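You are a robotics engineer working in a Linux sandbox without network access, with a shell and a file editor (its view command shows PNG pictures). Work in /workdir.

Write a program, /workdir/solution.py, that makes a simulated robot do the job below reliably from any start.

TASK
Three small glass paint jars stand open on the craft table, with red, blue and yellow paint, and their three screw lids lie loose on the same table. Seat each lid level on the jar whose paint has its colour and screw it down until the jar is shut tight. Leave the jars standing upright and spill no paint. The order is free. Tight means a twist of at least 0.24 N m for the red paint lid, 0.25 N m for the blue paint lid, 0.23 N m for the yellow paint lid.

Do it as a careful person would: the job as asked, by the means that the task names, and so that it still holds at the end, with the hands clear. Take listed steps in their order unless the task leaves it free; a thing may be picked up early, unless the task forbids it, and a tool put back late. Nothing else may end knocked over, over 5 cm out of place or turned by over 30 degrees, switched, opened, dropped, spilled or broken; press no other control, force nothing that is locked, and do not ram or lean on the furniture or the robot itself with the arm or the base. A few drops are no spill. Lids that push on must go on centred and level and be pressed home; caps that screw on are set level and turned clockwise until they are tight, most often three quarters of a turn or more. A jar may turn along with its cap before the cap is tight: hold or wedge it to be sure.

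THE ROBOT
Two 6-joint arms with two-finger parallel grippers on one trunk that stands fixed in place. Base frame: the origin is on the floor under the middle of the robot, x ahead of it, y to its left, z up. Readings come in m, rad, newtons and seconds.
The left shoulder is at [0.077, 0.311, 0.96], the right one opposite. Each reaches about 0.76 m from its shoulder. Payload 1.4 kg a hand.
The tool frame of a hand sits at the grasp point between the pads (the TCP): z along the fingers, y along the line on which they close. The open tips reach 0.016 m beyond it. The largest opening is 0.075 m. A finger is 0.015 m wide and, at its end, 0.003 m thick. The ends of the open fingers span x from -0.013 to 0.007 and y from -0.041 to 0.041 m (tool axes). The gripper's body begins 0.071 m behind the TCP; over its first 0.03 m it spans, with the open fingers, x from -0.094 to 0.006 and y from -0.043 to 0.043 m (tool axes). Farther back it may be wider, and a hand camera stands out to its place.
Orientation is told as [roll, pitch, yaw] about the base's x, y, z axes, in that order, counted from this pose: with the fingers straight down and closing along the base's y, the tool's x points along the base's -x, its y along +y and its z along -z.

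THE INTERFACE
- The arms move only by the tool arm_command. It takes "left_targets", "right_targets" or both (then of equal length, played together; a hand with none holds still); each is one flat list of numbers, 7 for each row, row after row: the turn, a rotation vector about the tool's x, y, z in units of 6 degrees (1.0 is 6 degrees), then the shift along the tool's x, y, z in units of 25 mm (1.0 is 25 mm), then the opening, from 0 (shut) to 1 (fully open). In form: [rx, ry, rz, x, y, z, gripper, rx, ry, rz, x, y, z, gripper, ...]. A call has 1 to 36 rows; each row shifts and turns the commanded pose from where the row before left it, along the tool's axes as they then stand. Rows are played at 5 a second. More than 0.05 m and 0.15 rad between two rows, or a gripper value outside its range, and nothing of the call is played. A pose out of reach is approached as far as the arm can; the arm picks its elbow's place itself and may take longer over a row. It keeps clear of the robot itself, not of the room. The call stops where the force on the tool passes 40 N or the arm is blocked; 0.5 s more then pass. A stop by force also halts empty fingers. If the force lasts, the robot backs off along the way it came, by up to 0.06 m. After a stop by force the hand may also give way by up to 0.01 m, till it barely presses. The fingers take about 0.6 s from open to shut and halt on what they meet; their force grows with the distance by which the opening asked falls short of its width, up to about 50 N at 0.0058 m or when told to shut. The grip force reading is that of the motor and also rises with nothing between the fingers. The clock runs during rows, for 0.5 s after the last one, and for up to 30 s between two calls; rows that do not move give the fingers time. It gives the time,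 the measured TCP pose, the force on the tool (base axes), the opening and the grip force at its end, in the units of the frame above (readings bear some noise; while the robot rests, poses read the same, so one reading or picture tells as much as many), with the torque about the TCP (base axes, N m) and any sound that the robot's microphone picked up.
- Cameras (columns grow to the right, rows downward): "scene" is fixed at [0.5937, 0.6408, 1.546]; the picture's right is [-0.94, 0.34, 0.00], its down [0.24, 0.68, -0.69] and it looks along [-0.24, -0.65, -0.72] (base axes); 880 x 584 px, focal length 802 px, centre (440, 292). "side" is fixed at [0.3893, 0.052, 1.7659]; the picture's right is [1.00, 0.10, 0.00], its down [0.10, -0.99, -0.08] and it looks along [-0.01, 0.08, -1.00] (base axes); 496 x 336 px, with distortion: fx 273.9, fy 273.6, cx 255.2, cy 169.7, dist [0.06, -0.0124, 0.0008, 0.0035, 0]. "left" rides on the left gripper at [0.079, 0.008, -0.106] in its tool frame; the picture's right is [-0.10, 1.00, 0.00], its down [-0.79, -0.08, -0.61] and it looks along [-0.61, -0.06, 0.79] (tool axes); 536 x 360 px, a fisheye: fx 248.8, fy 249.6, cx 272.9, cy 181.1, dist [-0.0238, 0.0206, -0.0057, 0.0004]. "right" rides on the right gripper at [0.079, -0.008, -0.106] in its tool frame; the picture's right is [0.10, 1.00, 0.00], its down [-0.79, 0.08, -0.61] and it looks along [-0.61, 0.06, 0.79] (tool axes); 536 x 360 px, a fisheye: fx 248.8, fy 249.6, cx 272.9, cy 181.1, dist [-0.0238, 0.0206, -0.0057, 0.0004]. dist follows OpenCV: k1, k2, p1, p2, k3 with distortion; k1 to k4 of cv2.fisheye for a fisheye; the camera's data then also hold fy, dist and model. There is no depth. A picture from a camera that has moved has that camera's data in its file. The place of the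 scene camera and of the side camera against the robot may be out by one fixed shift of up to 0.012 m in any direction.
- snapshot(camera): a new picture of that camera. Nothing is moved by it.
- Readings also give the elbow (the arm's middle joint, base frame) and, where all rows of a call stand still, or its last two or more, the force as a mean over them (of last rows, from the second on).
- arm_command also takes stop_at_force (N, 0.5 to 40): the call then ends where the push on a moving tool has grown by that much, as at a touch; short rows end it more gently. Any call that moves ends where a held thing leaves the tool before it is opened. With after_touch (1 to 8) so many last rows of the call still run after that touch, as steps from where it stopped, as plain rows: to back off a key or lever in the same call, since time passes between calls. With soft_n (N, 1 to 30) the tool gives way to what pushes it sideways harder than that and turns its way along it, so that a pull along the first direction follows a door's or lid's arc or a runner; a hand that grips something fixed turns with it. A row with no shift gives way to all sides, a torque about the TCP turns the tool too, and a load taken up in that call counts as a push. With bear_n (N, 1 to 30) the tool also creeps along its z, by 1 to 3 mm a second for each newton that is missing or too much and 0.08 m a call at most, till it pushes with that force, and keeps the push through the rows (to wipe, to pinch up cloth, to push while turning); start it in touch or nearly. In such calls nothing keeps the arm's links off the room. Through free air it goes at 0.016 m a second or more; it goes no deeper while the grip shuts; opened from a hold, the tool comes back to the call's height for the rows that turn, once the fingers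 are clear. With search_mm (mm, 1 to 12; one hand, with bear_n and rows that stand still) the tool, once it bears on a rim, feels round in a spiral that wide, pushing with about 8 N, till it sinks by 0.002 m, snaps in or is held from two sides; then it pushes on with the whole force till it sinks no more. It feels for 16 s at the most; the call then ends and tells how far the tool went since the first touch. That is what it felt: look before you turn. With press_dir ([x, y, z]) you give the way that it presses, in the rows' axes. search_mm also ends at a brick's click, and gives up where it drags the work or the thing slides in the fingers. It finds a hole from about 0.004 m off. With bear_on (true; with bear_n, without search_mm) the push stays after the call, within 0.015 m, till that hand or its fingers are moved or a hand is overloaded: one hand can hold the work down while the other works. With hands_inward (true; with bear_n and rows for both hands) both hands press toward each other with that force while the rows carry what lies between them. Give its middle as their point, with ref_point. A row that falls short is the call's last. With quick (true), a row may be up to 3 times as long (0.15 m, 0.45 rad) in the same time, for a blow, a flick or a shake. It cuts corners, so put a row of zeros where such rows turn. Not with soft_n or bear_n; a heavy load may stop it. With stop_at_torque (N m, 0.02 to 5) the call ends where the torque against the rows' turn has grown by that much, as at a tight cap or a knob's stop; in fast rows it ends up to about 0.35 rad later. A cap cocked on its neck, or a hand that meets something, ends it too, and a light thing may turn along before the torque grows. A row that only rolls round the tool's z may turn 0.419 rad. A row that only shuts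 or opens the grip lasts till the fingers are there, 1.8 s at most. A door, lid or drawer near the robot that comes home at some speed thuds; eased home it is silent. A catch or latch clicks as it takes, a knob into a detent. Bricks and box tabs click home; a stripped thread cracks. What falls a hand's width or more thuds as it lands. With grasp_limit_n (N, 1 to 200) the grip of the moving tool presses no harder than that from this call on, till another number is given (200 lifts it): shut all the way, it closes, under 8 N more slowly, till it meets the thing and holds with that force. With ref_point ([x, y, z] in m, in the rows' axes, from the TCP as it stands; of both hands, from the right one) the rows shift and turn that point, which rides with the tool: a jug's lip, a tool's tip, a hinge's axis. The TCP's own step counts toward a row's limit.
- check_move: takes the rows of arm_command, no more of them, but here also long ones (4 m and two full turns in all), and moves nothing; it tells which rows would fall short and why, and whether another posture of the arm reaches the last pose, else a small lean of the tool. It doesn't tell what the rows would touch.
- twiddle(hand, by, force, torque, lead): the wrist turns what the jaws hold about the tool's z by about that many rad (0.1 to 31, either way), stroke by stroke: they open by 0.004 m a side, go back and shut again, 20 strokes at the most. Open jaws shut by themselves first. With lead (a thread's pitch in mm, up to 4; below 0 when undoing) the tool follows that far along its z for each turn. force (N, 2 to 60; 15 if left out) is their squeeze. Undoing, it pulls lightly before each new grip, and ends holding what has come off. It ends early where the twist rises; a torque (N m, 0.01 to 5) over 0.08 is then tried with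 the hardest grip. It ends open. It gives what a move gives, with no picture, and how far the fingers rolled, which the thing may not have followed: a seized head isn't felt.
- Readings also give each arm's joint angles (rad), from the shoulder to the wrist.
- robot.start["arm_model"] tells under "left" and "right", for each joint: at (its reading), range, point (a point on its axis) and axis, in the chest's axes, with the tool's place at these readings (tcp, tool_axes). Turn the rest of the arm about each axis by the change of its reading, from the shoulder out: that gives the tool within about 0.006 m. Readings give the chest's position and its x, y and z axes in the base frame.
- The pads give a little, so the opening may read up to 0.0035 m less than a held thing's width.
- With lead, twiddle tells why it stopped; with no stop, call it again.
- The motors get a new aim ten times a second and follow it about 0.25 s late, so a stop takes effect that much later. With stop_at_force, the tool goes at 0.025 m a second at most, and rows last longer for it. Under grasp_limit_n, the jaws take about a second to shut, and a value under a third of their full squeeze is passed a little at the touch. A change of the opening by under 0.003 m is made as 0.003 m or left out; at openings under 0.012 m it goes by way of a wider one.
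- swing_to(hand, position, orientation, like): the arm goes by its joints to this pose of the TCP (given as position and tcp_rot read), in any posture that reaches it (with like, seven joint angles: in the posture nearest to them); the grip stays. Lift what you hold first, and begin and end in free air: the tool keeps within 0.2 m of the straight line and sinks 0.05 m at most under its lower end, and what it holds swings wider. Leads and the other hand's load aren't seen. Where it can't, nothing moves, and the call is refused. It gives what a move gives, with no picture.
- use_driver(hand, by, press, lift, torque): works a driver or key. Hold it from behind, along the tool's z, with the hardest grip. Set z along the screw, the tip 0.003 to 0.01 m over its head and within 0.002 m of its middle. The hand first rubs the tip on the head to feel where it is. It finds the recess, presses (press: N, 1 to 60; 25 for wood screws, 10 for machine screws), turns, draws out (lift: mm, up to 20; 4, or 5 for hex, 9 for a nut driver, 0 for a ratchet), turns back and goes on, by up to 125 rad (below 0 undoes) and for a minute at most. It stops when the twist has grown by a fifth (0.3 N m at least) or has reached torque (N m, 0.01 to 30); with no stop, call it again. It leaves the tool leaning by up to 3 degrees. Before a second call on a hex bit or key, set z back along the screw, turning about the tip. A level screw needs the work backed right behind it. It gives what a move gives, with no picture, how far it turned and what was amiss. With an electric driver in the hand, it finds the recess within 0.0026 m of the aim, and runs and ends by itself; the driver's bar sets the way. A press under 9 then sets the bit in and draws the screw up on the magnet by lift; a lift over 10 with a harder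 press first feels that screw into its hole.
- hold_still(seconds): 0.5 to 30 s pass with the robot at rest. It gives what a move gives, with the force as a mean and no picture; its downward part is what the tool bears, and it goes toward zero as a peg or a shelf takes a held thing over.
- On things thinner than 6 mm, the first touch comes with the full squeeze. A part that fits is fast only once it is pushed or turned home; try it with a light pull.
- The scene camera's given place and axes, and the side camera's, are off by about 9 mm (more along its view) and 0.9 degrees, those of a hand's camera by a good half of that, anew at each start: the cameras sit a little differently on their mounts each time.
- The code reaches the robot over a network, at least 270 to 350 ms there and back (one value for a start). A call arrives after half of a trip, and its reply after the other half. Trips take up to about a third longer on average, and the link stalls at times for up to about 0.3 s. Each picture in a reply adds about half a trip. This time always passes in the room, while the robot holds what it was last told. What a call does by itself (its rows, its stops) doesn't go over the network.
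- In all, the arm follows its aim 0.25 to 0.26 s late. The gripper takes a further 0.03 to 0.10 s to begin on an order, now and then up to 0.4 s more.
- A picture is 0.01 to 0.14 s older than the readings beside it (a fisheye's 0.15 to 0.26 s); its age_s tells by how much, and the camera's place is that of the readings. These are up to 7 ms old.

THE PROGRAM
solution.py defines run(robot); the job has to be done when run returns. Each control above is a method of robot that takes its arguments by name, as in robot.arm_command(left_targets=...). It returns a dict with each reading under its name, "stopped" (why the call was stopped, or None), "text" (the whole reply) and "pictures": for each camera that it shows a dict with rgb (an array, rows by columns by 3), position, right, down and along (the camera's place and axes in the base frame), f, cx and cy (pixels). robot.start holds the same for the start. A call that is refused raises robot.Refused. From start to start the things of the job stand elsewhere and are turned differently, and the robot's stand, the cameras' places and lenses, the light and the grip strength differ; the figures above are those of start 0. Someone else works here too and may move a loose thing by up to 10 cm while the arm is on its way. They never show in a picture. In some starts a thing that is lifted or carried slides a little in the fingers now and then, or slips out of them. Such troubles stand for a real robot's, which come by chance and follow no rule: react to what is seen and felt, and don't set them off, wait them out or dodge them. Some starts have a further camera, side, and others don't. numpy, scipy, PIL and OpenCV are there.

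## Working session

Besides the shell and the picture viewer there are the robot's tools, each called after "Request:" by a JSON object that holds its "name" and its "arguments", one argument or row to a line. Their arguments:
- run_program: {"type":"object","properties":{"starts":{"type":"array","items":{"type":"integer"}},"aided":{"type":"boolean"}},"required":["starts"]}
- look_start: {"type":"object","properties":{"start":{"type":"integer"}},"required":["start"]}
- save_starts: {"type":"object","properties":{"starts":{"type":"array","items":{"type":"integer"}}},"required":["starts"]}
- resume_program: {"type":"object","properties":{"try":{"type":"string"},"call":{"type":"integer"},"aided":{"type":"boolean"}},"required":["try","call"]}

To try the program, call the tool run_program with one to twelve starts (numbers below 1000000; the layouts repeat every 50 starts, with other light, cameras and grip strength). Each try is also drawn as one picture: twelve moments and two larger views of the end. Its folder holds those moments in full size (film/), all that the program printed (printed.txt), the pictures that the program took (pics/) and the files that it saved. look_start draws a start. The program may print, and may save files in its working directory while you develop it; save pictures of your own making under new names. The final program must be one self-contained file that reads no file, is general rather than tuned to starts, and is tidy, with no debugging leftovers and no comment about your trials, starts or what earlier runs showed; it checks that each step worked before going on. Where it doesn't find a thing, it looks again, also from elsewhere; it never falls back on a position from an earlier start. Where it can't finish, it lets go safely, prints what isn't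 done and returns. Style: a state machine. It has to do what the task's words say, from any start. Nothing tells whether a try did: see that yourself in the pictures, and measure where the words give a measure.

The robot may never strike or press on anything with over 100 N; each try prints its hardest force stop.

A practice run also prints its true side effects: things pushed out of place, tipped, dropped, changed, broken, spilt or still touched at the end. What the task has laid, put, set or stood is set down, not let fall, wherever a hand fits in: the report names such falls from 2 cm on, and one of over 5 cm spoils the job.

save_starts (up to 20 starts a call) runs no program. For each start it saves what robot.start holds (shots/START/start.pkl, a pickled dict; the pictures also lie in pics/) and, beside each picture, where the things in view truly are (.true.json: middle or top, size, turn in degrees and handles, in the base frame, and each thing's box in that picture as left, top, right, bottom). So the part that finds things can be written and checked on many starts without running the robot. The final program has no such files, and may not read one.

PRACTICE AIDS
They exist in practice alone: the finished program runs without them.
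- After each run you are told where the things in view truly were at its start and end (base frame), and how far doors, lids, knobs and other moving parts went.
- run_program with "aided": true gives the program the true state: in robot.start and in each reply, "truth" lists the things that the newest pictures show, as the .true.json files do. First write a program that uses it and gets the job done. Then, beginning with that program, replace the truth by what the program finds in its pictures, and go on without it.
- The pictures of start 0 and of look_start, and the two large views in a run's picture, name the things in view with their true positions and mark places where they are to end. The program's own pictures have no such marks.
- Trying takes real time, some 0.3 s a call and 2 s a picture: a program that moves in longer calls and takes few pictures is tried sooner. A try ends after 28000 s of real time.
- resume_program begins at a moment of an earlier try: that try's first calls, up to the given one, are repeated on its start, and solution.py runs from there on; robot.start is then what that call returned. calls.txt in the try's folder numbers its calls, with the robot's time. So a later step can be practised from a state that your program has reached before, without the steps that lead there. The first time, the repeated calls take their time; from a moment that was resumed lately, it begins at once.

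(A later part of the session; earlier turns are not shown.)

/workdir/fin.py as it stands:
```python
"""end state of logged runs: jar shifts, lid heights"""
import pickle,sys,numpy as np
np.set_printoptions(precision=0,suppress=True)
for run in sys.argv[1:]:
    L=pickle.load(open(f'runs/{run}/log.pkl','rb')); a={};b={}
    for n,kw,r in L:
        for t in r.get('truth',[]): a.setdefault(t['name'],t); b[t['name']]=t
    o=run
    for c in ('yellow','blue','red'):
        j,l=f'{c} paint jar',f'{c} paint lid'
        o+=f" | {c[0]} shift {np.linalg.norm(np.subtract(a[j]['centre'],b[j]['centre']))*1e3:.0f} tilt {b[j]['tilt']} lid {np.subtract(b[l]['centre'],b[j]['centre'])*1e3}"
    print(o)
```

```bash
cd /workdir; cat src/d_map.py src/e_plan.py
```

```text
# ----------------------------------------------------------------------------------------- the map

class Thing:
    """A jar or a lid."""

    def __init__(self, colour, kind):
        self.colour, self.kind = colour, kind
        self.site = None                # None while its place is unknown
        self.seen = None                # its foot as the newest picture showed it, if that did
        self.missing = True             # whether it has yet to be found, or found again
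        self.on_table = True

    def __str__(self):
        return f'the {self.colour} {"lid" if self.kind == "lid" else "jar"}'

    @property
    def radius(self):
        return LID_RADIUS if self.kind == 'lid' else JAR_RADIUS

    @property
    def height(self):
        return {'lid': LID_HEIGHT, 'jar': JAR_HEIGHT, 'capped': LID_SEATED + LID_HEIGHT / 2}[self.kind]

    def expect_at(self, place):
        """Starts a new site, so that older pictures no longer speak for its place."""
        self.site = Site(np.r_[place[:2], MIDDLE[self.kind]])


class Site:
    """Where a thing stands for a while: the x and y of its axis, and its middle's height over the table."""

    def __init__(self, place):
        self.place, self.first = place, place.copy()


Find = namedtuple('Find', 'view sighting place doubt')


class Map:
    """The table and the things on it, adjusted together with the arms' errors to all pictures so far."""

    TABLE_HEIGHT, TABLE_SPREAD = 0.76, 0.005        # where the search for the table's top begins
    WORK_DEPTH = 0.37                               # things are looked for so far from the near edge
    PLAY = np.radians([0.12, 0.06, 0.06, 0.12, 0.2, 0.2])       # of each joint, from picture to picture

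    def __init__(self, arms):
        self.arms, self.views = arms, []
        self.top = self.TABLE_HEIGHT
        self.edge = self.slant = None               # the near edge's x in front of the robot, and its slope along y
        self.jars = {colour: Thing(colour, 'jar') for colour in HUES}
        self.lids = {colour: Thing(colour, 'lid') for colour in HUES}

    @property
    def things(self):
        """All that stands on the table; the lids come first, as they are the easier to tell."""
        return [thing for thing in (*self.lids.values(), *self.jars.values()) if thing.on_table]

    def foot(self, thing):
        return np.r_[thing.site.place[:2], self.top]

    def edge_in(self, view):
        """Two points on the table's near edge: the last strong step from dim to white that runs about along y."""
        camera, (x, y) = view.camera, np.meshgrid(np.arange(0.18, 0.5, 0.001), np.arange(-0.2, 0.21, 0.01))
        white, lines = np.where(view.covered(), np.nan, view.value * (1 - view.saturation)), {}
        for slant in np.linspace(-0.2, 0.2, 41):
            points = np.dstack([x + slant * y, y + camera.p[1], np.full(x.shape, self.top)])
            along = map_coordinates(white, view.pixels(camera.local(points))[..., ::-1].transpose(2, 0, 1), order=1, cval=np.nan)
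            rise = along[:, 6:] - along[:, :-6]
            known = np.isfinite(rise).sum(0) > len(y) / 3
            lines[slant] = np.zeros(len(known))
            lines[slant][known] = np.nanpercentile(rise[:, known], 35, axis=0)
        slant, steps = max(lines.items(), key=lambda line: line[1].max())
        peaks = [i for i in range(3, len(steps) - 3)
                 if steps[i] == steps[i - 3:i + 4].max() and steps[i] > max(0.05, 0.45 * steps.max())]
        return [(x[0, i + 3] + slant * aside, camera.p[1] + aside) for i in peaks[-1:] for aside in (-0.1, 0.1)]

    def find_edge(self, views):
        points = np.array([point for view in views for point in self.edge_in(view)])
        if len(points):
            self.slant, self.edge = np.polyfit(points[:, 1], points[:, 0], 1)

    def depth(self, places):
        """How far the places lie beyond the table's near edge."""
        return places[..., 0] - self.edge - self.slant * places[..., 1]

    def hidden_from(self, view, thing):
        """The pixels that tell nothing about this thing: grippers, things in front, things of its colour."""
        camera, hidden = view.camera, view.covered()
        for other in self.things:
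            if other is not thing and not other.missing:
                in_front = thing.site and length(self.foot(other) - camera.p) < length(self.foot(thing) - camera.p)
                if other.colour == thing.colour or in_front:
                    hidden |= view.outline(camera, self.foot(other), other.radius + 0.002, other.height)
        held = view.arm.held
        if held and held is not thing:
            hidden |= view.outline(camera, view.tool.point([0, 0, 0.011]) - 0.012 * UP, 0.027, 0.024)
        return hidden

    def on_plane(self, camera, point, height):
        """Where the ray through a point in the camera's axes comes to this height over the table."""
        ray = camera.R @ unit(point)
        return camera.p + ray * (self.top + height - camera.p[2]) / min(ray[2], -0.02)

    def doubt(self, view, thing, sighting):
        """How ill the sighting agrees with the thing's looks, and with its size if it stands on the table."""
        camera, size = view.camera, sighting.size
        if (camera.R @ unit(sighting.point))[2] < -0.25:
            size = length(self.on_plane(camera, sighting.point, MIDDLE[thing.kind]) - camera.p) / length(sighting.point)
        return np.hypot(sighting.misfit / (0.16 if thing.kind == 'lid' else 0.22), (size - 1) / 0.12)

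    def at_site(self, view, thing, hidden):
        """The sighting of the thing where it is expected, or None."""
        sighting = match(view, thing.colour, thing.kind, Pose(self.foot(thing), np.eye(3)), hidden)
        return sighting if sighting and sighting.shown > 0.5 and self.doubt(view, thing, sighting) < 1.3 else None

    def finds(self, view, thing, hidden):
        """All that looks like the thing on the near part of the table."""
        camera, found = view.camera, []
        blobs = cv2.morphologyEx((view.paint(thing.colour)[0] > 0.33) & ~hidden * np.uint8(1), cv2.MORPH_CLOSE, np.ones((3, 3)))
        inward = cv2.GaussianBlur(cv2.distanceTransform(blobs, cv2.DIST_L2, 5), (0, 0), 1.5)
        for _ in range(16):
            row, column = np.unravel_index(inward.argmax(), inward.shape)
            if inward[row, column] < 3:
                break
            cv2.circle(inward, (int(column), int(row)), int(1.6 * inward[row, column]) + 3, 0, -1)
            place = self.on_plane(camera, view.rays[row, column], MIDDLE[thing.kind])
            if 0 < self.depth(place) < self.WORK_DEPTH and length(place - camera.p) < 0.52:
                sighting = match(view, thing.colour, thing.kind, Pose(np.r_[place[:2], self.top], np.eye(3)), hidden)
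                if sighting and sighting.shown > 0.65 and self.doubt(view, thing, sighting) < 1.1:
                    place = self.on_plane(camera, sighting.point, MIDDLE[thing.kind])
                    found.append(Find(view, sighting, place, self.doubt(view, thing, sighting)))
        return found

    def lay_out(self, views):
        """Puts each thing where the pictures together speak for it most."""
        def backers(place):
            near = sorted((find for find in found if length(find.place - place) < 0.045), key=lambda find: -find.doubt)
            return {find.view: find for find in near}.values()

        def weight(find):
            return (1.2 - find.doubt) / length(find.sighting.point) ** 2

        self.views = list(views)
        for thing in self.things:
            found = [find for view in views for find in self.finds(view, thing, self.hidden_from(view, thing))]
            if found:
                best = max((backers(find.place) for find in found), key=lambda finds: sum(map(weight, finds)))
                thing.expect_at(np.average([find.place for find in best], 0, list(map(weight, best))))
                thing.missing = False
                for find in best:
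                    find.view.sightings[thing] = thing.site, find.sighting
                self.adjust()
        for view, thing in product(views, self.things):
            sighting = thing.site and self.at_site(view, thing, self.hidden_from(view, thing))
            if sighting:
                view.sightings[thing] = thing.site, sighting
        self.adjust()

    def in_plain_view(self, view, thing, hidden):
        """Whether the picture would have to show the thing, if it stood on its site."""
        camera, foot = view.camera, self.foot(thing) + (MIDDLE[thing.kind] - 0.007) * UP
        inside = view.outline(camera, foot, thing.radius, 0.014)
        cut = inside[[0, -1]].any() or inside[:, [0, -1]].any()
        near = length(foot - camera.p) < 0.4 and unit(foot - camera.p)[2] < -0.4
        return near and inside.any() and not cut and hidden[inside].mean() < 0.2

    def spot(self, view, thing):
        """The thing's sighting in the picture, at its site or elsewhere, or None."""
        def doubt(find):
            return find.doubt + (thing.site is not None and 2 * max(length((find.place - thing.site.place)[:2]) - 0.12, 0))

        hidden = self.hidden_from(view, thing)
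        sighting = thing.site and self.at_site(view, thing, hidden)
        if not sighting and (thing.missing or self.in_plain_view(view, thing, hidden)):
            thing.missing = True
            find = min(self.finds(view, thing, hidden), key=doubt, default=None)
            if find and doubt(find) < 1:
                thing.expect_at(find.place)
                sighting = find.sighting
        return sighting

    def take_in(self, view):
        """Finds the things in the picture and adjusts the map to it."""
        for thing in self.things:
            thing.seen, sighting = None, self.spot(view, thing)
            if sighting:
                thing.missing, view.sightings[thing] = False, (thing.site, sighting)
        self.views.append(view)
        self.adjust()
        camera = view.camera
        for thing, (site, sighting) in view.sightings.items():
            ray, middle = camera.R @ unit(sighting.point), site.place + self.top * UP
            distance = ray @ (middle - camera.p)
            place = camera.p + distance * ray
            if ray[2] < -0.25 and length(place - middle) > (0.003 + 0.008 * distance if distance < 0.33 else 0.02):
                place = self.on_plane(camera, sighting.point, MIDDLE[thing.kind])
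                thing.expect_at(place)
                view.sightings[thing] = thing.site, sighting
            thing.seen = place - thing.site.place[2] * UP

    def adjust(self):
        """Bundle adjustment of both arms' errors, the table's height and all sites to the bearings seen."""
        views = [view for view in self.views if view.sightings]
        sites = list(dict.fromkeys(site for view in views for site, _ in view.sightings.values()))
        usual = np.concatenate([Arm.USUAL_ERROR] * 2 + [[self.TABLE_HEIGHT]] + [site.first for site in sites])
        spread = np.concatenate([Arm.ERROR_SPREAD] * 2 + [[self.TABLE_SPREAD]] + [[0.05, 0.05, 0.0007]] * len(sites))
        for tolerance in (20, 6, 3, 2):
            state = np.concatenate([arm.error for arm in self.arms] + [[self.top]] + [site.place for site in sites])
            firmness, pull = np.diag(spread ** -2.0), (usual - state) / spread ** 2
            for view in views:
                tool, pivots, axes = view.chain()
                camera, first = tool.carrying(view.arm.mount), 9 * self.arms.index(view.arm)
                count = 2 * len(view.sightings)
                slope, by_joint = np.zeros((count, len(state))), np.zeros((count, 6))
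                miss, noise = np.zeros(count), np.zeros((count, count))
                for i, (site, sighting) in enumerate(view.sightings.values()):
                    rows, column = slice(2 * i, 2 * i + 2), 19 + 3 * sites.index(site)
                    middle, ray = site.place + self.top * UP, unit(sighting.point)
                    sideways = unit(np.cross(ray, [0, 1, 0]))
                    across = np.array([sideways, np.cross(ray, sideways)])
                    plane, distance = across @ camera.R.T, length(middle - camera.p)
                    miss[rows] = plane @ (camera.p - middle)
                    by_joint[rows] = -plane @ np.cross(axes, middle - pivots).T
                    slope[rows, column:column + 3], slope[rows, 18] = plane, plane[:, 2]
                    noise[rows, rows] = across @ sighting.spread @ across.T + np.eye(2) * (0.0003 ** 2 + (0.0015 * distance) ** 2)
                    noise[rows, rows] *= 1 + (length(miss[rows]) / (0.0005 + 0.002 * distance) / tolerance) ** 4
                slope[:, first:first + 9] = by_joint @ view.slopes
                weighted = np.linalg.solve(noise + by_joint * self.PLAY ** 2 @ by_joint.T, slope).T
                firmness += weighted @ slope
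                pull += weighted @ miss
            state += np.linalg.solve(firmness, pull)
            self.arms[0].error, self.arms[1].error, self.top = state[:9], state[9:18], state[18]
            for site, place in zip(sites, state[19:].reshape(-1, 3)):
                site.place = place


# ------------------------------------------------------------------------------------- the planner

STROKE = 26                     # the turning hand swings this far to either side
STROKE_OPENING = 0.057
HOOK_TILT = 22                  # by this much the lid leans while it is hooked over the neck

Trip = namedtuple('Trip', 'grasp lift path')            # the path lists places of the thing's foot
Station = namedtuple('Station', 'turner holder heading tilt room')


class Grasp(namedtuple('Grasp', 'arm swing tilt point height opening')):
    """A hand on a thing, with its point at this height, swung away from the arm's own bearing."""

    def heading(self, foot):
        return self.arm.bearing(foot) + self.swing

    def pose(self, foot):
        return Pose.placing(np.array(self.point), foot + self.height * UP, tool_axes(self.heading(foot), self.tilt))


def holding_pose(foot, heading, tilt):
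    """The hand that holds a jar low down from the side; its camera hangs beside the table."""
    return Pose.placing(np.array([-0.002, 0, 0.0115]), foot + 0.0145 * UP, tool_axes(heading, tilt))


def turning_pose(foot, heading):
    """The hand around a seated lid, leaning away from the hand that holds the jar."""
    return Pose.placing(np.array([0.003, 0, 0.009]), foot + 0.071 * UP, tool_axes(heading, -10))


def box_gap(balls, low, high):
    outside = np.maximum(np.maximum(low - balls[:, :3], balls[:, :3] - high), 0)
    return (np.linalg.norm(outside, axis=1) - balls[:, 3]).min(initial=1)


def level(points):
    """The x and y of points, as complex numbers."""
    return points[..., 0] + 1j * points[..., 1]


class Planner:
    """Chooses grasps, ways and places on the map. A goal is an x, a y and the cost of ending there."""

    BEAM = np.array([[-0.2, -0.44, 0.776], [0.157, 0.44, 0.843]])       # the robot's own cross beam
    GUARD = 0.012               # the arm refuses to come nearer to the beam, going by its readings
    HEADROOM = 0.095            # over the table, a hand this high clears every jar
    CELL = 0.01

    def __init__(self, world):
        self.map = world

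    def partner(self, arm):
        return next(other for other in self.map.arms if other is not arm)

    def gaps(self, balls, skip, shifts=np.zeros(1), turns=np.ones(1)):
        """The balls' least distance from the things on the table, for each turn and shift along it."""
        balls = balls[balls[:, 2] - balls[:, 3] < self.map.top + self.HEADROOM]
        places, least = np.outer(turns, level(balls)) + shifts[:, None], np.full(len(shifts), 0.03)
        for thing in self.map.things:
            if thing.site and thing is not skip:
                beside = np.abs(places - level(thing.site.place)) - thing.radius
                above = balls[:, 2] - self.map.top - thing.height
                gap = np.hypot(np.maximum(beside, 0), np.maximum(above, 0)) - balls[:, 3]
                least = np.minimum(least, gap.min(1, initial=1))
        return least

    def room(self, arm, pose, opening, skip):
        """The arm's least distance from the things, the table's edge and the beam; negative if it has none."""
        balls = arm.hand(pose, opening)
        low = balls[(balls[:, 2] - balls[:, 3] < self.map.top + 0.005) & (balls[:, 3] > 0.005)]
        low[:, 0] = self.map.depth(low)
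        table = box_gap(low, np.array([0, -2, 0]), np.array([2, 2, self.map.top + 0.005])) - 0.002
        joints = arm.reach(pose) if table > 0 else None
        if joints is None:
            return -1
        balls, as_read = arm.body(joints, opening), arm.body(joints - arm.bend(joints), opening)
        return min(self.gaps(balls, skip)[0], table, box_gap(balls, *self.BEAM), box_gap(as_read, *self.BEAM) - self.GUARD)

    def overhead(self, arm, pose):
        """The pose, raised as far as the hand needs to clear every jar."""
        balls = arm.hand(pose, FULL_OPENING)
        return pose.raised(max(0, self.map.top + self.HEADROOM - (balls[:, 2] - balls[:, 3]).min()))

    def route(self, arm, goal):
        """True joint angles that lead straight up, across and straight down to the goal."""
        def along(poses):
            for pose in poses:
                route.append(arm.nearest(pose, route[-1])[0])

        route, over = [arm.joints], self.overhead(arm, goal)
        along(arm.pose.toward(self.overhead(arm, arm.pose), 0.02, 0.1))
        first, last = route[-1], arm.nearest(over, arm.rest)[0]
        count = int(max(np.abs(last - first).max() / 0.09, length(over.p - arm.chain(first)[0].p) / 0.035)) + 1
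        for joints in np.linspace(first, last, count + 1)[1:]:
            route.append(arm.nearest(self.overhead(arm, arm.chain(joints)[0]), joints)[0])
        along(over.toward(goal, 0.02, 0.1))
        return route[1:]

    def grasps(self, thing, arms, steepest, goals):
        """The ways to take the thing that also reach a good goal, those with most room and best view first."""
        foot, options = self.map.foot(thing), []
        good = [np.r_[goal[:2], foot[2]] for goal in goals if goal[2] < goals[:, 2].min() + 0.3]
        for arm, tilt, swing, narrowed in product(arms, range(5, steepest + 1, 8), range(-90, 91, 15), (0, 0.006)):
            if thing.kind == 'lid':
                grasp = Grasp(arm, swing, tilt, (-0.002, 0, 0.016), 0.0025 + 0.009 * np.sin(np.radians(tilt)), 0.064 - narrowed)
            else:
                grasp = Grasp(arm, swing, tilt, (-0.002, 0, 0), 0.04, 0.072 - narrowed)
            gap = self.gaps(arm.hand(grasp.pose(foot), grasp.opening), thing)[0]
            if gap > 0.003:
                sight = ball_row(grasp.pose(foot).raised(0.03).point(arm.mount.p), foot + MIDDLE[thing.kind] * UP, 0.01)
                cost = 0.6 / (1 + (gap / 0.008) ** 2) + 0.25 * (self.gaps(sight, thing)[0] < 0) + 40 * narrowed
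                options.append((cost + tilt / 100 + abs(swing) / 400 + length(foot - arm.pivots[0]) / 3, grasp))
        for _, grasp in sorted(options, key=lambda option: option[0]):
            arm, end = grasp.arm, min(good, key=lambda place: length(place - grasp.arm.pivots[0]))
            poses = [grasp.pose(end), self.overhead(arm, grasp.pose(end)), self.overhead(arm, grasp.pose(foot))]
            if all(arm.reach(pose) is not None for pose in poses) and self.room(arm, grasp.pose(foot), grasp.opening, thing) > 0.003:
                yield grasp

    def tolls(self, thing, grasp, lift):
        """What it costs to carry the thing over each free cell of a grid that starts at its foot."""
        arm, foot, edge = grasp.arm, self.map.foot(thing), self.map.edge
        cells = [(0, 0)] + [(i, j) for i in range(-45, 46) for j in range(-80, 81)
                            if edge < foot[0] + i * self.CELL < edge + Map.WORK_DEPTH and abs(foot[1] + j * self.CELL) < 0.42]
        places = level(foot + self.CELL * np.c_[cells, np.zeros(len(cells))])
        outward = places - level(arm.pivots[0])
        turns = np.exp(1j * (np.angle(outward) - np.angle(outward[0])))
        rim = (thing.radius - 0.001) * np.exp(1j * np.arange(12) * np.pi / 6)
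        rim = np.c_[foot[0] + rim.real, foot[1] + rim.imag, np.full((12, 2), [foot[2] + lift + 0.002, 0.002])]
        balls = np.vstack([arm.hand(grasp.pose(foot + lift * UP), 2 * thing.radius), rim, rim.mean(0)])
        gaps = self.gaps(balls, thing, places - turns * places[0], turns)

        away, spare = unit((foot - arm.pivots[0]) * [1, 1, 0]), 0.0
        while arm.reach(grasp.pose(foot + (spare + 0.01) * away)) is not None:
            spare += 0.01
        free = (gaps > min(0.005, gaps[0] - 0.0005)) & (np.abs(outward) < np.abs(outward[0]) + spare + 0.004)
        depth = places.real - edge
        tolls = 1 + (0.012 / np.maximum(gaps, 0.001)) ** 3 + 300 * np.abs(depth - np.clip(depth, 0.045, 0.25))
        return {cell: toll for cell, toll, is_free in zip(cells, tolls, free) if is_free}

    def way(self, thing, grasp, lift, goals):
        """The roomiest short path to one of the goals, or None."""
        foot, tolls = self.map.foot(thing), self.tolls(thing, grasp, lift)
        costs, parents, queue = {}, {}, [(0.0, (0, 0), None)]
        while queue:
            cost, cell, parent = heapq.heappop(queue)
            if cell not in costs:
                costs[cell], parents[cell] = cost, parent
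                for i, j in product((-1, 0, 1), repeat=2):
                    near = cell[0] + i, cell[1] + j
                    if near in tolls and near not in costs:
                        heapq.heappush(queue, (cost + self.CELL * (i * i + j * j) ** 0.5 * tolls[near], near, cell))

        ends = [(tuple(np.round((goal[:2] - foot[:2]) / self.CELL).astype(int)), goal) for goal in goals]
        ends = sorted((end for end in ends if end[0] in costs), key=lambda end: costs[end[0]] + end[1][2])
        for cell, goal in ends[:6]:
            last, steps = np.r_[goal[:2], foot[2]], []
            while cell:
                steps, cell = [foot + self.CELL * np.r_[cell, 0]] + steps, parents[cell]
            path = uniform_filter1d(np.array([foot] + steps[:-1] + [last] * 2), 3, axis=0, mode='nearest')[1:]
            checks = [(place + lift * UP, 2 * thing.radius) for place in path[4::5]] + [(last, grasp.opening)]
            if all(self.room(grasp.arm, grasp.pose(place), opening, thing) > 0.003 for place, opening in checks):
                return path
        return None

    def trip(self, thing, goals, arms, steepest=45):
        """How to carry the thing to one of the goals, as low over the table as there is a way; or None."""
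        if not goals:
            return None
        grasps = list(islice(self.grasps(thing, arms, steepest, np.array(goals)), 21))
        for lift, grasp in product((0.007, 0.022, 0.085), grasps[:3] + grasps[3::3]):
            path = self.way(thing, grasp, lift, goals)
            if path is not None:
                return Trip(grasp, lift, path)
        return None

    def station(self, turner, jar, foot, margin):
        """How one hand can hold the jar on this foot while the other turns its lid, or None."""
        holder, options = self.partner(turner), []
        if not 0.032 < self.map.depth(foot) < 0.12:
            return None
        for tilt in (82, 78, 74, 71):
            for heading in turner.side * np.arange(30, 67, 4):
                room = self.room(holder, holding_pose(foot, heading, tilt), FULL_OPENING, jar)
                if room > margin:
                    options.append(Station(turner, holder, heading, tilt, room))
            if any(option.room > 0.01 for option in options):
                break
        for option in sorted(options, key=self.doubt):
            if all(self.room(turner, turning_pose(foot, option.heading + swing), STROKE_OPENING, jar) > margin
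                   for swing in (-STROKE, STROKE)):
                return option
        return None

    @staticmethod
    def doubt(station):
        """The flatter the holding hand lies, the more room it leaves for the turning one."""
        return (82 - station.tilt) / 40 + 0.002 / station.room + abs(station.heading) / 1000

    def free_places(self, thing, places, distance):
        """Those of the places that keep this distance from all other things."""
        others = [other.site.place[:2] for other in self.map.things if other.site and other is not thing]
        return [place for place in places if all(length(place - other) > distance for other in others)]

    def work_places(self, turner, jar):
        """Goals for the jar along the table's edge, on the side of the arm that is to turn its lid."""
        ys = turner.side * np.arange(0.06, 0.35, 0.03)
        places = self.free_places(jar, np.c_[self.map.edge + self.map.slant * ys + 0.05, ys], 0.08)
        stations = [self.station(turner, jar, np.r_[place, self.map.top], 0.006) for place in places]
        return [np.r_[place, 2 * self.doubt(station)] for place, station in zip(places, stations) if station]

    def places_round(self, thing, centre, nearest, farthest, apart=0.056):
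        """Goals for the thing on a ring about the centre."""
        offsets = np.arange(-farthest, farthest + 0.005, 0.01)
        places = self.free_places(thing, centre[:2] + list(product(offsets, repeat=2)), apart)
        return [np.r_[place, 20 * length(place - centre[:2])] for place in places
                if nearest <= length(place - centre[:2]) <= farthest and self.map.depth(place) > 0.035]

    def free_foot(self, thing, grasp, near):
        """The nearest place at which the held thing can be set down."""
        for goal in sorted(self.places_round(thing, near, 0, 0.15, apart=0.08), key=lambda goal: goal[2]):
            foot = np.r_[goal[:2], self.map.top]
            if self.room(grasp.arm, grasp.pose(foot), grasp.opening, thing) > 0.004:
                return foot
        return np.r_[near[:2], self.map.top]

    def hook_heading(self, grasp, jar):
        """The heading along which the held lid is hooked over the jar's neck, or None."""
        arm, foot = grasp.arm, self.map.foot(jar)
        for swing in (0, 15, -15, 30, -30, 45, -45, 60, -60):
            heading = np.clip(arm.bearing(foot) + swing, -70, 70)
            poses = [Pose(foot + heading_axes(heading) @ place, tool_axes(heading, grasp.tilt + lean)) for place, lean in (
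                ((0, 0, 0.074), 0), ((-0.01, 0, 0.082), HOOK_TILT), ((-0.022, 0, 0.1), HOOK_TILT), ((-0.01, 0, 0.12), HOOK_TILT))]
            if all(self.room(arm, pose, grasp.opening, jar) > 0.008 for pose in poses):
                return heading
        return None
```

```bash
cd /workdir; R=$(ls runs | grep ^020); python3 fin.py $R; python3 ev.py $R; for r in $R; do grep -c "^   #" runs/$r/dev.txt; done
```

```text
020_start10 | y shift 3 tilt 0 lid [ 0.  0. 30.] | b shift 2 tilt 0 lid [ 0.  0. 30.] | r shift 6 tilt 0 lid [ 0.  0. 30.]
020_start11 | y shift 8 tilt 0 lid [ 0.  0. 30.] | b shift 7 tilt 0 lid [ 0.  0. 30.] | r shift 1 tilt 0 lid [ 0.  0. 30.]
020_start12 | y shift 6 tilt 0 lid [ 0.  0. 30.] | b shift 5 tilt 0 lid [ 0.  0. 30.] | r shift 6 tilt 0 lid [ 0.  0. 30.]
020_start2 | y shift 5 tilt 0 lid [ 0.  0. 30.] | b shift 1 tilt 0 lid [ 0.  0. 30.] | r shift 2 tilt 0 lid [ 0.  0. 30.]
020_start4 | y shift 2 tilt 0 lid [ 0.  0. 30.] | b shift 4 tilt 0 lid [ 0.  0. 30.] | r shift 12 tilt 0 lid [ 0.  0. 30.]
020_start5 | y shift 3 tilt 0 lid [ 0.  0. 30.] | b shift 2 tilt 0 lid [ 0.  0. 30.] | r shift 2 tilt 0 lid [ 0.  0. 30.]
== 020_start10
  #27 slide yellow paint jar [ 3. -1. -7.] w0.051 z0.794 t0
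  #70 slide yellow paint lid [-4.  0.  1.] w0.0429 z0.827 t0
  #147 slide blue paint lid [3. 3. 1.] w0.0429 z0.774 t0
  #150 slide blue paint lid [-2.  3.  3.] w0.0429 z0.878 t23
  #236 slide red paint jar [1. 4. 1.] w0.0504 z0.794 t1
  #326 slide red paint jar [-0. -3.  1.] w0.0504 z0.796 t1
== 020_start11
  #43 slide yellow paint lid [2. 2. 8.] w0.0428 z0.879 t23
  #48 slide yellow paint lid [-2. -0. -3.] w0.0428 z0.837 t11
  #49 slide yellow paint lid [-2.  1. -4.] w0.0428 z0.835 t1
  #74 slide yellow paint lid [-2. -2.  2.] w0.0431 z0.826 t1
  #83 slide yellow paint lid [-3. -1.  1.] w0.0431 z0.825 t0
  #146 slide blue paint lid [1. 4. 0.] w0.0426 z0.874 t23
  #218 slide blue paint jar [-0. -4. -1.] w0.0498 z0.799 t1
== 020_start12
  #150 slide blue paint lid [2. 3. 2.] w0.0426 z0.879 t22
  #239 slide red paint jar [-2.  2. -7.] w0.0486 z0.796 t7
  #331 slide red paint jar [-12.  -2.  -5.] w0.0499 z0.794 t1
  tilt red paint jar max (239, 7) n1 first #239
== 020_start2
  #221 slide blue paint jar [-4.  2. -8.] w0.0499 z0.794 t1
  #236 slide red paint jar [ 6. -2. -5.] w0.0497 z0.794 t0
  #330 slide red paint jar [-1.  0. -5.] w0.0506 z0.794 t0
== 020_start4
  #320 slide red paint jar [-12.  -1.  -6.] w0.0495 z0.794 t1
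== 020_start5

0
0
0
2
1
2
```

```bash
cd /workdir; grep "^   #" runs/020*/dev.txt; grep -v "look#" runs/020_start2/dev.txt | cut -c1-200 | head -80
```

```text
runs/020_start2/dev.txt:   #60 left hand out of reach, approached as far as the arm can: row 3 (row 3: the arm would meet the robot's body; short by 0.003 m and 0.0 rad)
runs/020_start2/dev.txt:   #166 right hand out of reach, approached as far as the arm can: row 1 (row 1: the arm would meet the robot's body; short by 0.004 m and 0.0 rad)
runs/020_start4/dev.txt:   #163 right hand out of reach, approached as far as the arm can: row 3 (row 3: the arm would meet the robot's body; short by 0.004 m and 0.0 rad)
runs/020_start5/dev.txt:   #62 left hand out of reach, approached as far as the arm can: row 3 (row 3: the arm would meet the robot's body; short by 0.004 m and 0.0 rad)
runs/020_start5/dev.txt:   #166 right hand out of reach, approached as far as the arm can: row 3 (row 3: the arm would meet the robot's body; short by 0.004 m and 0.0 rad)
[0s #0] survey None
[34s #18] bring_jar yellow
[34s #18] move_jar yellow
[69s #31] fetch_lid yellow
[87s #41] seat_lid yellow
[106s #54] hold_jar yellow
   #60 left hand out of reach, approached as far as the arm can: row 3 (row 3: the arm would meet the robot's body; short by 0.003 m and 0.0 rad)
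[125s #61] screw_lid yellow
   stroke#70 turned 52 [0.1, 0.07] False (-134.0, 0, 0.827) (177.0, 0)
   stroke#75 turned 104 [0.08, 0.07] False (175.0, 0, 0.826) (177.0, 0)
   stroke#80 turned 156 [0.1, 0.08] False (124.0, 1, 0.826) (177.0, 1)
   stroke#85 turned 208 [0.04, 0.08] False (73.0, 1, 0.825) (177.0, 1)
   stroke#90 turned 260 [0.14, 0.26] False (23.0, 1, 0.824) (176.0, 1)
   stroke#96 turned 278 [0.33, 0.39, 0.51] True (9.0, 1, 0.824) (176.0, 1)
   stroke#101 turned 290 [0.47, 0.65] True (2.0, 2, 0.825) (173.0, 2)
[197s #101] release_jar yellow
[208s #106] return_jar yellow
[208s #106] move_jar yellow
[236s #119] bring_jar blue
[236s #119] move_jar blue
[269s #135] fetch_lid blue
[292s #147] seat_lid blue
[311s #160] hold_jar blue
   #166 right hand out of reach, approached as far as the arm can: row 1 (row 1: the arm would meet the robot's body; short by 0.004 m and 0.0 rad)
[330s #167] screw_lid blue
   stroke#176 turned 52 [0.05, 0.09] False (-132.0, 1, 0.827) (111.0, 1)
   stroke#181 turned 104 [0.13, 0.07] False (177.0, 1, 0.826) (111.0, 1)
   stroke#186 turned 156 [0.1, 0.1] False (126.0, 1, 0.826) (111.0, 1)
   stroke#191 turned 208 [0.11, 0.08] False (75.0, 1, 0.825) (111.0, 1)
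   stroke#196 turned 260 [0.13, 0.33] False (25.0, 1, 0.825) (110.0, 1)
   stroke#202 turned 278 [0.35, 0.44, 0.5] True (11.0, 1, 0.824) (104.0, 1)
   stroke#208 turned 296 [0.45, 0.47, 0.58] True (-2.0, 1, 0.824) (100.0, 1)
[402s #208] release_jar blue
[412s #213] return_jar blue
[412s #213] move_jar blue
[445s #228] bring_jar red
[445s #228] move_jar red
[472s #243] fetch_lid red
[493s #255] seat_lid red
[512s #268] hold_jar red
[534s #277] screw_lid red
   stroke#286 turned 52 [0.06, 0.11] False (-119.0, 0, 0.827) (143.0, 0)
   stroke#291 turned 104 [0.11, 0.11] False (-170.0, 0, 0.826) (143.0, 0)
   stroke#296 turned 156 [0.09, 0.1] False (139.0, 0, 0.825) (143.0, 0)
   stroke#301 turned 208 [0.11, 0.08] False (87.0, 0, 0.825) (143.0, 0)
   stroke#306 turned 260 [0.1, 0.28] False (38.0, 1, 0.824) (143.0, 1)
   stroke#312 turned 278 [0.36, 0.4, 0.49] True (25.0, 0, 0.824) (142.0, 0)
   stroke#317 turned 290 [0.46, 0.64] True (20.0, 1, 0.824) (142.0, 1)
[605s #317] release_jar red
[614s #322] return_jar red
[614s #322] move_jar red
[647s #337] finish red
Done: the yellow jar is shut tight.
Done: the blue jar is shut tight.
Done: the red jar is shut tight.
right [-0.7 -0.5  0.4 -0.9 -2.4  1.1  0.1  0.1  0.5] [-0.6 -0.1 -4.8]
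left [-0.6 -0.3  0.4  0.3 -0.8  0.7  0.1 -0.   0.7] [ 4.5  1.6 -1.6]
troubles {} cpu 42
```

Request:
{"name": "run_program", "arguments": {
  "starts": [30,0,1,3,6,7,8,9],
  "aided": true
}}

```text
start 30: the program ran to its end; ended at 706 s after 354 calls; force stops 0; side effects: none; picture: runs/021_start30/film.png
truly, at the start (base frame, m): red paint jar middle [0.538, 0.055, 0.794], turned -32.0 degrees; blue paint jar middle [0.449, -0.056, 0.794], turned 90.0 degrees; yellow paint jar middle [0.377, -0.008, 0.794], turned 7.0 degrees; yellow paint lid middle [0.51, -0.21, 0.767], turned -90.0 degrees; blue paint lid middle [0.46, 0.02, 0.767], turned -90.0 degrees; red paint lid middle [0.47, 0.17, 0.767], turned -90.0 degrees
truly, at the end (base frame, m): red paint jar middle [0.539, 0.054, 0.794], turned -37.0 degrees; blue paint jar middle [0.453, -0.054, 0.794], turned 89.0 degrees; yellow paint jar middle [0.38, -0.009, 0.794], turned 2.0 degrees
truly, parts that move: stapler top turns from -9 (shut) to -140 (open) degrees: -8.9 at the start, -8.9 to -8.9 on the way, -8.9 at the end
tight 3 troubles {'blue': 2}

start 0: the program ran to its end; ended at 646 s after 322 calls; force stops 0; side effects: none; picture: runs/021_start0/film.png
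truly, at the start (base frame, m): red paint jar middle [0.559, 0.23, 0.794], turned -33.0 degrees; blue paint jar middle [0.539, -0.087, 0.794], turned -106.0 degrees; yellow paint jar middle [0.403, -0.156, 0.794], turned -85.0 degrees; blue paint lid middle [0.46, 0.02, 0.767], turned -90.0 degrees; yellow paint lid middle [0.51, -0.21, 0.767], turned -90.0 degrees; red paint lid middle [0.47, 0.17, 0.767], turned -90.0 degrees
truly, at the end (base frame, m): red paint jar middle [0.558, 0.228, 0.794], turned -33.0 degrees; blue paint jar middle [0.541, -0.084, 0.794], turned -106.0 degrees; yellow paint jar middle [0.404, -0.159, 0.794], turned -85.0 degrees; yellow paint lid middle [0.404, -0.159, 0.824], turned 13.0 degrees; red paint lid middle [0.558, 0.228, 0.824], turned 10.0 degrees
truly, parts that move: stapler top turns from -9 (shut) to -140 (open) degrees: -8.9 at the start, -8.9 to -8.9 on the way, -8.9 at the end
tight 3 troubles {'red': 2}

start 1: the program ran to its end; ended at 646 s after 332 calls; force stops 0; side effects: none; picture: runs/021_start1/film.png
truly, at the start (base frame, m): red paint jar middle [0.494, 0.091, 0.794], turned -89.0 degrees; blue paint jar middle [0.469, -0.138, 0.794], turned -14.0 degrees; yellow paint jar middle [0.383, -0.226, 0.794], turned -4.0 degrees; yellow paint lid middle [0.46, -0.26, 0.767], turned -90.0 degrees; blue paint lid middle [0.41, -0.03, 0.767], turned -90.0 degrees; red paint lid middle [0.42, 0.12, 0.767], turned -90.0 degrees; small paper ring middle [0.691, -0.117, 0.781], its own corners [[0.697, -0.145, 0.762], [0.684, -0.143, 0.76], [0.689, -0.089, 0.76], [0.702, -0.09, 0.762]], 34% lying open
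truly, at the end (base frame, m): red paint jar middle [0.494, 0.092, 0.794], turned -91.0 degrees; blue paint jar middle [0.47, -0.138, 0.794], turned -14.0 degrees; yellow paint jar middle [0.381, -0.228, 0.794], turned -4.0 degrees; yellow paint lid middle [0.381, -0.228, 0.824], turned 6.0 degrees; blue paint lid middle [0.47, -0.138, 0.824], turned -14.0 degrees; paper beak middle [0.585, -0.515, 0.761], its own corners [[0.574, -0.501, 0.761], [0.581, -0.532, 0.761], [0.596, -0.529, 0.761], [0.589, -0.498, 0.761]], 100% lying open; red paint lid middle [0.494, 0.092, 0.824], turned -1.0 degrees
truly, parts that move: stapler top turns from -9 (shut) to -140 (open) degrees: -8.9 at the start, -8.9 to -8.9 on the way, -8.9 at the end
tight 3 troubles {}

start 3: the program ran to its end; ended at 657 s after 331 calls; force stops 0; side effects: none; picture: runs/021_start3/film.png
truly, at the start (base frame, m): red paint jar middle [0.56, 0.225, 0.794], turned 104.0 degrees; blue paint jar middle [0.498, -0.046, 0.794], turned -77.0 degrees; yellow paint jar middle [0.379, -0.113, 0.794], turned 113.0 degrees; blue paint lid middle [0.46, 0.02, 0.767], turned -90.0 degrees; yellow paint lid middle [0.51, -0.21, 0.767], turned -90.0 degrees; red paint lid middle [0.47, 0.17, 0.767], turned -90.0 degrees
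truly, at the end (base frame, m): red paint jar middle [0.563, 0.222, 0.794], turned 103.0 degrees; blue paint jar middle [0.497, -0.042, 0.794], turned -82.0 degrees; yellow paint jar middle [0.381, -0.116, 0.794], turned 111.0 degrees; yellow paint lid middle [0.381, -0.116, 0.824], turned 22.0 degrees; red paint lid middle [0.563, 0.222, 0.824], turned 9.0 degrees
truly, parts that move: stapler top turns from -9 (shut) to -140 (open) degrees: -8.9 at the start, -8.9 to -8.9 on the way, -8.9 at the end
tight 3 troubles {}

start 6: the program ran to its end; ended at 663 s after 335 calls; force stops 0; side effects: none; picture: runs/021_start6/film.png
truly, at the start (base frame, m): red paint jar middle [0.52, 0.217, 0.794], turned 82.0 degrees; blue paint jar middle [0.485, -0.051, 0.794], turned 57.0 degrees; yellow paint jar middle [0.319, -0.07, 0.794], turned 165.0 degrees; red paint lid middle [0.42, 0.22, 0.767], turned -90.0 degrees; blue paint lid middle [0.41, 0.07, 0.767], turned -90.0 degrees; yellow paint lid middle [0.46, -0.16, 0.767], turned -90.0 degrees
truly, at the end (base frame, m): red paint jar middle [0.524, 0.217, 0.794], turned 83.0 degrees; blue paint jar middle [0.487, -0.05, 0.794], turned 66.0 degrees; yellow paint jar middle [0.32, -0.072, 0.794], turned 165.0 degrees; red paint lid middle [0.524, 0.217, 0.824], turned 0.0 degrees; yellow paint lid middle [0.32, -0.072, 0.824], turned 30.0 degrees; paper beak middle [0.585, -0.415, 0.761], its own corners [[0.574, -0.401, 0.761], [0.581, -0.432, 0.761], [0.596, -0.429, 0.761], [0.589, -0.398, 0.761]], 100% lying open; paper tail middle [0.59, -0.5, 0.761], its own corners [[0.581, -0.471, 0.761], [0.577, -0.519, 0.762], [0.583, -0.522, 0.762], [0.618, -0.488, 0.761]], 100%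 lying open
truly, parts that move: stapler top turns from -9 (shut) to -140 (open) degrees: -8.9 at the start, -8.9 to -8.9 on the way, -8.9 at the end; staple magazine turns from -7 (shut) to 2 (open) degrees: -6.6 at the start, -6.6 to -6.6 on the way, -6.6 at the end
tight 3 troubles {}

start 7: the program ran to its end; ended at 666 s after 333 calls; force stops 0; side effects: none; picture: runs/021_start7/film.png
truly, at the start (base frame, m): red paint jar middle [0.545, 0.266, 0.794], turned 85.0 degrees; blue paint jar middle [0.568, 0.002, 0.794], turned 142.0 degrees; yellow paint jar middle [0.381, -0.114, 0.794], turned 113.0 degrees; yellow paint lid middle [0.51, -0.16, 0.767], turned -90.0 degrees; blue paint lid middle [0.46, 0.07, 0.767], turned -90.0 degrees; red paint lid middle [0.47, 0.22, 0.767], turned -90.0 degrees
truly, at the end (base frame, m): red paint jar middle [0.548, 0.267, 0.794], turned 84.0 degrees; blue paint jar middle [0.57, 0.006, 0.794], turned 155.0 degrees; yellow paint jar middle [0.383, -0.117, 0.794], turned 111.0 degrees; yellow paint lid middle [0.384, -0.117, 0.824], turned 12.0 degrees; red paint lid middle [0.548, 0.267, 0.824], turned 6.0 degrees
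truly, parts that move: stapler top turns from -9 (shut) to -140 (open) degrees: -8.9 at the start, -8.9 to -8.9 on the way, -8.9 at the end; staple magazine turns from -7 (shut) to 2 (open) degrees: -6.6 at the start, -6.6 to -6.6 on the way, -6.6 at the end
tight 3 troubles {}

start 8: the program ran to its end; ended at 597 s after 313 calls; force stops 0; side effects: none; picture: runs/021_start8/film.png
truly, at the start (base frame, m): red paint jar middle [0.571, 0.107, 0.794], turned 84.0 degrees; blue paint jar middle [0.542, 0.028, 0.794], turned 17.0 degrees; yellow paint jar middle [0.403, -0.191, 0.794], turned -23.0 degrees; red paint lid middle [0.47, 0.17, 0.767], turned -90.0 degrees; blue paint lid middle [0.46, 0.02, 0.767], turned -90.0 degrees; yellow paint lid middle [0.51, -0.21, 0.767], turned -90.0 degrees
truly, at the end (base frame, m): red paint jar middle [0.574, 0.106, 0.794], turned 83.0 degrees; blue paint jar middle [0.546, 0.025, 0.794], turned 31.0 degrees; yellow paint jar middle [0.403, -0.194, 0.794], turned -23.0 degrees; yellow paint lid middle [0.403, -0.194, 0.824], turned 5.0 degrees
truly, parts that move: pupil of eye two turns from 0 (shut) to 360 (open) degrees: 0 at the start, 0 to 0 on the way, 0 at the end; pupil of eye one turns from 0 (shut) to 360 (open) degrees: -0.2 at the start, -0.2 to -0.2 on the way, -0.2 at the end
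tight 3 troubles {'red': 1}

start 9: the program ran to its end; ended at 655 s after 332 calls; force stops 0; side effects: none; picture: runs/021_start9/film.png
truly, at the start (base frame, m): red paint jar middle [0.42, 0.085, 0.794], turned -92.0 degrees; blue paint jar middle [0.528, 0.038, 0.794], turned 86.0 degrees; yellow paint jar middle [0.539, -0.128, 0.794], turned 159.0 degrees; blue paint lid middle [0.46, 0.02, 0.767], turned -90.0 degrees; yellow paint lid middle [0.51, -0.21, 0.767], turned -90.0 degrees; red paint lid middle [0.47, 0.17, 0.767], turned -90.0 degrees
truly, at the end (base frame, m): red paint jar middle [0.419, 0.086, 0.794], turned -99.0 degrees; blue paint jar middle [0.532, 0.049, 0.794], turned 83.0 degrees; yellow paint jar middle [0.54, -0.133, 0.794], turned 156.0 degrees; red paint lid middle [0.419, 0.086, 0.824], turned -32.0 degrees
truly, parts that move: pupil of eye two turns from 0 (shut) to 360 (open) degrees: 0 at the start, 0 to 0 on the way, 0 at the end; stapler top turns from -9 (shut) to -140 (open) degrees: -8.9 at the start, -8.9 to -8.9 on the way, -8.9 at the end
tight 3 troubles {}
```

```bash
cd /workdir; R=$(ls runs | grep ^021); python3 fin.py $R; python3 ev.py $R | grep -v "slide .* jar"; for r in $R; do echo $r; grep -v "^\[\|^   \|^left\|^right\|^Done\|^Not done" runs/$r/dev.txt | sort | uniq -c; grep "^   #" runs/$r/dev.txt; done
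```

```text
021_start0 | y shift 3 tilt 0 lid [ 0.  0. 30.] | b shift 4 tilt 0 lid [ 0.  0. 30.] | r shift 2 tilt 0 lid [ 0.  0. 30.]
021_start1 | y shift 3 tilt 0 lid [ 0.  0. 30.] | b shift 1 tilt 0 lid [ 0.  0. 30.] | r shift 1 tilt 0 lid [ 0.  0. 30.]
021_start3 | y shift 4 tilt 0 lid [ 0.  0. 30.] | b shift 4 tilt 0 lid [ 0.  0. 30.] | r shift 4 tilt 0 lid [ 0.  0. 30.]
021_start30 | y shift 3 tilt 0 lid [ 0.  0. 30.] | b shift 4 tilt 0 lid [ 0.  0. 30.] | r shift 1 tilt 0 lid [ 0.  0. 30.]
021_start6 | y shift 2 tilt 0 lid [ 0.  0. 30.] | b shift 2 tilt 0 lid [ 0.  0. 30.] | r shift 4 tilt 0 lid [ 0.  0. 30.]
021_start7 | y shift 4 tilt 0 lid [ 1.  0. 30.] | b shift 4 tilt 0 lid [ 0.  0. 30.] | r shift 3 tilt 0 lid [ 0.  0. 30.]
021_start8 | y shift 3 tilt 0 lid [ 0.  0. 30.] | b shift 5 tilt 0 lid [ 0.  0. 30.] | r shift 3 tilt 0 lid [ 0.  0. 30.]
021_start9 | y shift 5 tilt 0 lid [ 0.  0. 30.] | b shift 12 tilt 0 lid [ 0.  0. 30.] | r shift 1 tilt 0 lid [ 0.  0. 30.]
== 021_start0
  #30 slide yellow paint lid [-0.  1.  4.] w0.0425 z0.878 t22
== 021_start1

== 021_start3
  #44 slide yellow paint lid [1. 1. 4.] w0.0423 z0.877 t22
== 021_start30
  #149-150 JUMP blue paint jar [-1.  8.  0.] to [377. 210. 799.]
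  #150-151 JUMP blue paint jar [-3. 11. -5.] to [374. 221. 794.]
  #152 slide blue paint lid [-2. -5.  5.] w0.0427 z0.878 t23
  #155 slide blue paint lid [ 2.  5. -6.] w0.0427 z0.772 t0
  #170 slide blue paint lid [-1.  0.  5.] w0.0425 z0.877 t22
  #215 slide blue paint lid [ 2. -2. -2.] w0.0427 z0.824 t0
  #276 slide red paint lid [1. 1. 4.] w0.0425 z0.877 t22
  #306 slide red paint lid [ 2. -2. -2.] w0.043 z0.826 t1
  #311 slide red paint lid [ 2. -3. -1.] w0.043 z0.826 t1
  tilt blue paint jar max (149, 36) n14 first #137
== 021_start6
  #41 slide yellow paint lid [-1.  4.  1.] w0.0427 z0.775 t0
  #44 slide yellow paint lid [-3.  1. -2.] w0.0423 z0.879 t22
== 021_start7
  #40 slide yellow paint lid [1. 4. 0.] w0.0425 z0.773 t0
  #43 slide yellow paint lid [-2.  1. -3.] w0.0425 z0.876 t22
== 021_start8
  #20-20 JUMP googly eye [10.  9.  0.] to [ 806. -281.  762.]
  #20-21 JUMP googly eye [-10.  -9.   0.] to [ 796. -290.  762.]
  #21-21 JUMP googly eye [10.  9.  0.] to [ 806. -281.  762.]
  #21-22 JUMP googly eye [-10.  -9.   0.] to [ 796. -290.  762.]
  #22-22 JUMP googly eye [10.  9.  0.] to [ 806. -281.  762.]
  #22-23 JUMP googly eye [-10.  -9.   0.] to [ 796. -290.  762.]
  #23-23 JUMP googly eye [10.  9.  0.] to [ 806. -281.  762.]
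  #23-24 JUMP googly eye [-10.  -9.   0.] to [ 796. -290.  762.]
  #24-24 JUMP googly eye [10.  9.  0.] to [ 806. -281.  762.]
  #24-25 JUMP googly eye [-10.  -9.   0.] to [ 796. -290.  762.]
  #25-25 JUMP googly eye [10.  9.  0.] to [ 806. -281.  762.]
  #25-26 JUMP googly eye [-10.  -9.   0.] to [ 796. -290.  762.]
  #26-26 JUMP googly eye [10.  9.  0.] to [ 806. -281.  762.]
  #26-27 JUMP googly eye [-10.  -9.   0.] to [ 796. -290.  762.]
  #27-27 JUMP googly eye [10.  9.  0.] to [ 806. -281.  762.]
  #27-28 JUMP googly eye [-10.  -9.   0.] to [ 796. -290.  762.]
  #28-28 JUMP googly eye [10.  9.  0.] to [ 806. -281.  762.]
  #28-29 JUMP googly eye [-10.  -9.   0.] to [ 796. -290.  762.]
  #29-29 JUMP googly eye [10.  9.  0.] to [ 806. -281.  762.]
  #30 slide yellow paint lid [2. 2. 7.] w0.0422 z0.878 t23
  #29-30 JUMP googly eye [-10.  -9.   0.] to [ 796. -290.  762.]
  #30-30 JUMP googly eye [10.  9.  0.] to [ 806. -281.  762.]
  #30-31 JUMP googly eye [-10.  -9.   0.] to [ 796. -290.  762.]
  #31-31 JUMP googly eye [10.  9.  0.] to [ 806. -281.  762.]
  #31-32 JUMP googly eye [-10.  -9.   0.] to [ 796. -290.  762.]
== 021_start9
  #4-4 JUMP googly eye [10.  9.  0.] to [ 806. -281.  762.]
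  #4-5 JUMP googly eye [-10.  -9.   0.] to [ 796. -290.  762.]
  #5-5 JUMP googly eye [10.  9.  0.] to [ 806. -281.  762.]
  #5-6 JUMP googly eye [-10.  -9.   0.] to [ 796. -290.  762.]
  #6-6 JUMP googly eye [10.  9.  0.] to [ 806. -281.  762.]
  #6-7 JUMP googly eye [-10.  -9.   0.] to [ 796. -290.  762.]
  #7-7 JUMP googly eye [10.  9.  0.] to [ 806. -281.  762.]
  #7-8 JUMP googly eye [-10.  -9.   0.] to [ 796. -290.  762.]
  #8-8 JUMP googly eye [10.  9.  0.] to [ 806. -281.  762.]
  #8-9 JUMP googly eye [-10.  -9.   0.] to [ 796. -290.  762.]
  #9-9 JUMP googly eye [10.  9.  0.] to [ 806. -281.  762.]
  #9-20 JUMP googly eye [-10.  -9.   0.] to [ 796. -290.  762.]
  #20-20 JUMP googly eye [10.  9.  0.] to [ 806. -281.  762.]
  #20-21 JUMP googly eye [-10.  -9.   0.] to [ 796. -290.  762.]
  #21-21 JUMP googly eye [10.  9.  0.] to [ 806. -281.  762.]
  #21-22 JUMP googly eye [-10.  -9.   0.] to [ 796. -290.  762.]
  #22-22 JUMP googly eye [10.  9.  0.] to [ 806. -281.  762.]
  #22-23 JUMP googly eye [-10.  -9.   0.] to [ 796. -290.  762.]
  #23-23 JUMP googly eye [10.  9.  0.] to [ 806. -281.  762.]
  #23-24 JUMP googly eye [-10.  -9.   0.] to [ 796. -290.  762.]
  #24-24 JUMP googly eye [10.  9.  0.] to [ 806. -281.  762.]
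  #24-25 JUMP googly eye [-10.  -9.   0.] to [ 796. -290.  762.]
  #25-25 JUMP googly eye [10.  9.  0.] to [ 806. -281.  762.]
  #25-26 JUMP googly eye [-10.  -9.   0.] to [ 796. -290.  762.]
  #26-26 JUMP googly eye [10.  9.  0.] to [ 806. -281.  762.]
021_start0
      2 move_jar: the fingers did not get down round the red jar
      1 troubles {'red': 2} cpu 36
   #82 right hand out of reach, approached as far as the arm can: row 1 (row 1: the arm can't take that pose from this posture; short by 0.0 m and 0.07 rad)
   #86 right hand out of reach, approached as far as the arm can: row 1 (row 1: the arm can't take that pose from this posture; short by 0.0 m and 0.07 rad)
   #169 left hand out of reach, approached as far as the arm can: row 1 (row 1: the arm can't take that pose from this posture; short by 0.0 m and 0.052 rad)
   #174 left hand out of reach, approached as far as the arm can: row 1 (row 1: the arm can't take that pose from this posture; short by 0.0 m and 0.07 rad)
   #291 left hand out of reach, approached as far as the arm can: row 1 (row 1: the arm can't take that pose from this posture; short by 0.0 m and 0.052 rad)
021_start1
      1 troubles {} cpu 37
   #165 left hand out of reach, approached as far as the arm can: row 3 (row 3: the arm would meet the robot's body; short by 0.003 m and 0.0 rad)
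021_start3
      1 troubles {} cpu 35
021_start30
      1 move_jar: the blue lid is no longer where it was
      1 seat_lid: the blue jar is no longer where it was
      1 troubles {'blue': 2} cpu 39
021_start6
      1 troubles {} cpu 39
   #168 right hand out of reach, approached as far as the arm can: row 3 (row 3: the arm would meet the robot's body; short by 0.003 m and 0.0 rad)
   #273 right hand out of reach, approached as far as the arm can: row 2 (row 2: the arm would meet the robot's body; short by 0.005 m and 0.0 rad)
021_start7
      1 troubles {} cpu 37
021_start8
      1 move_jar: the red jar cannot be made out
      1 troubles {'red': 1} cpu 37
021_start9
      1 troubles {} cpu 36
```

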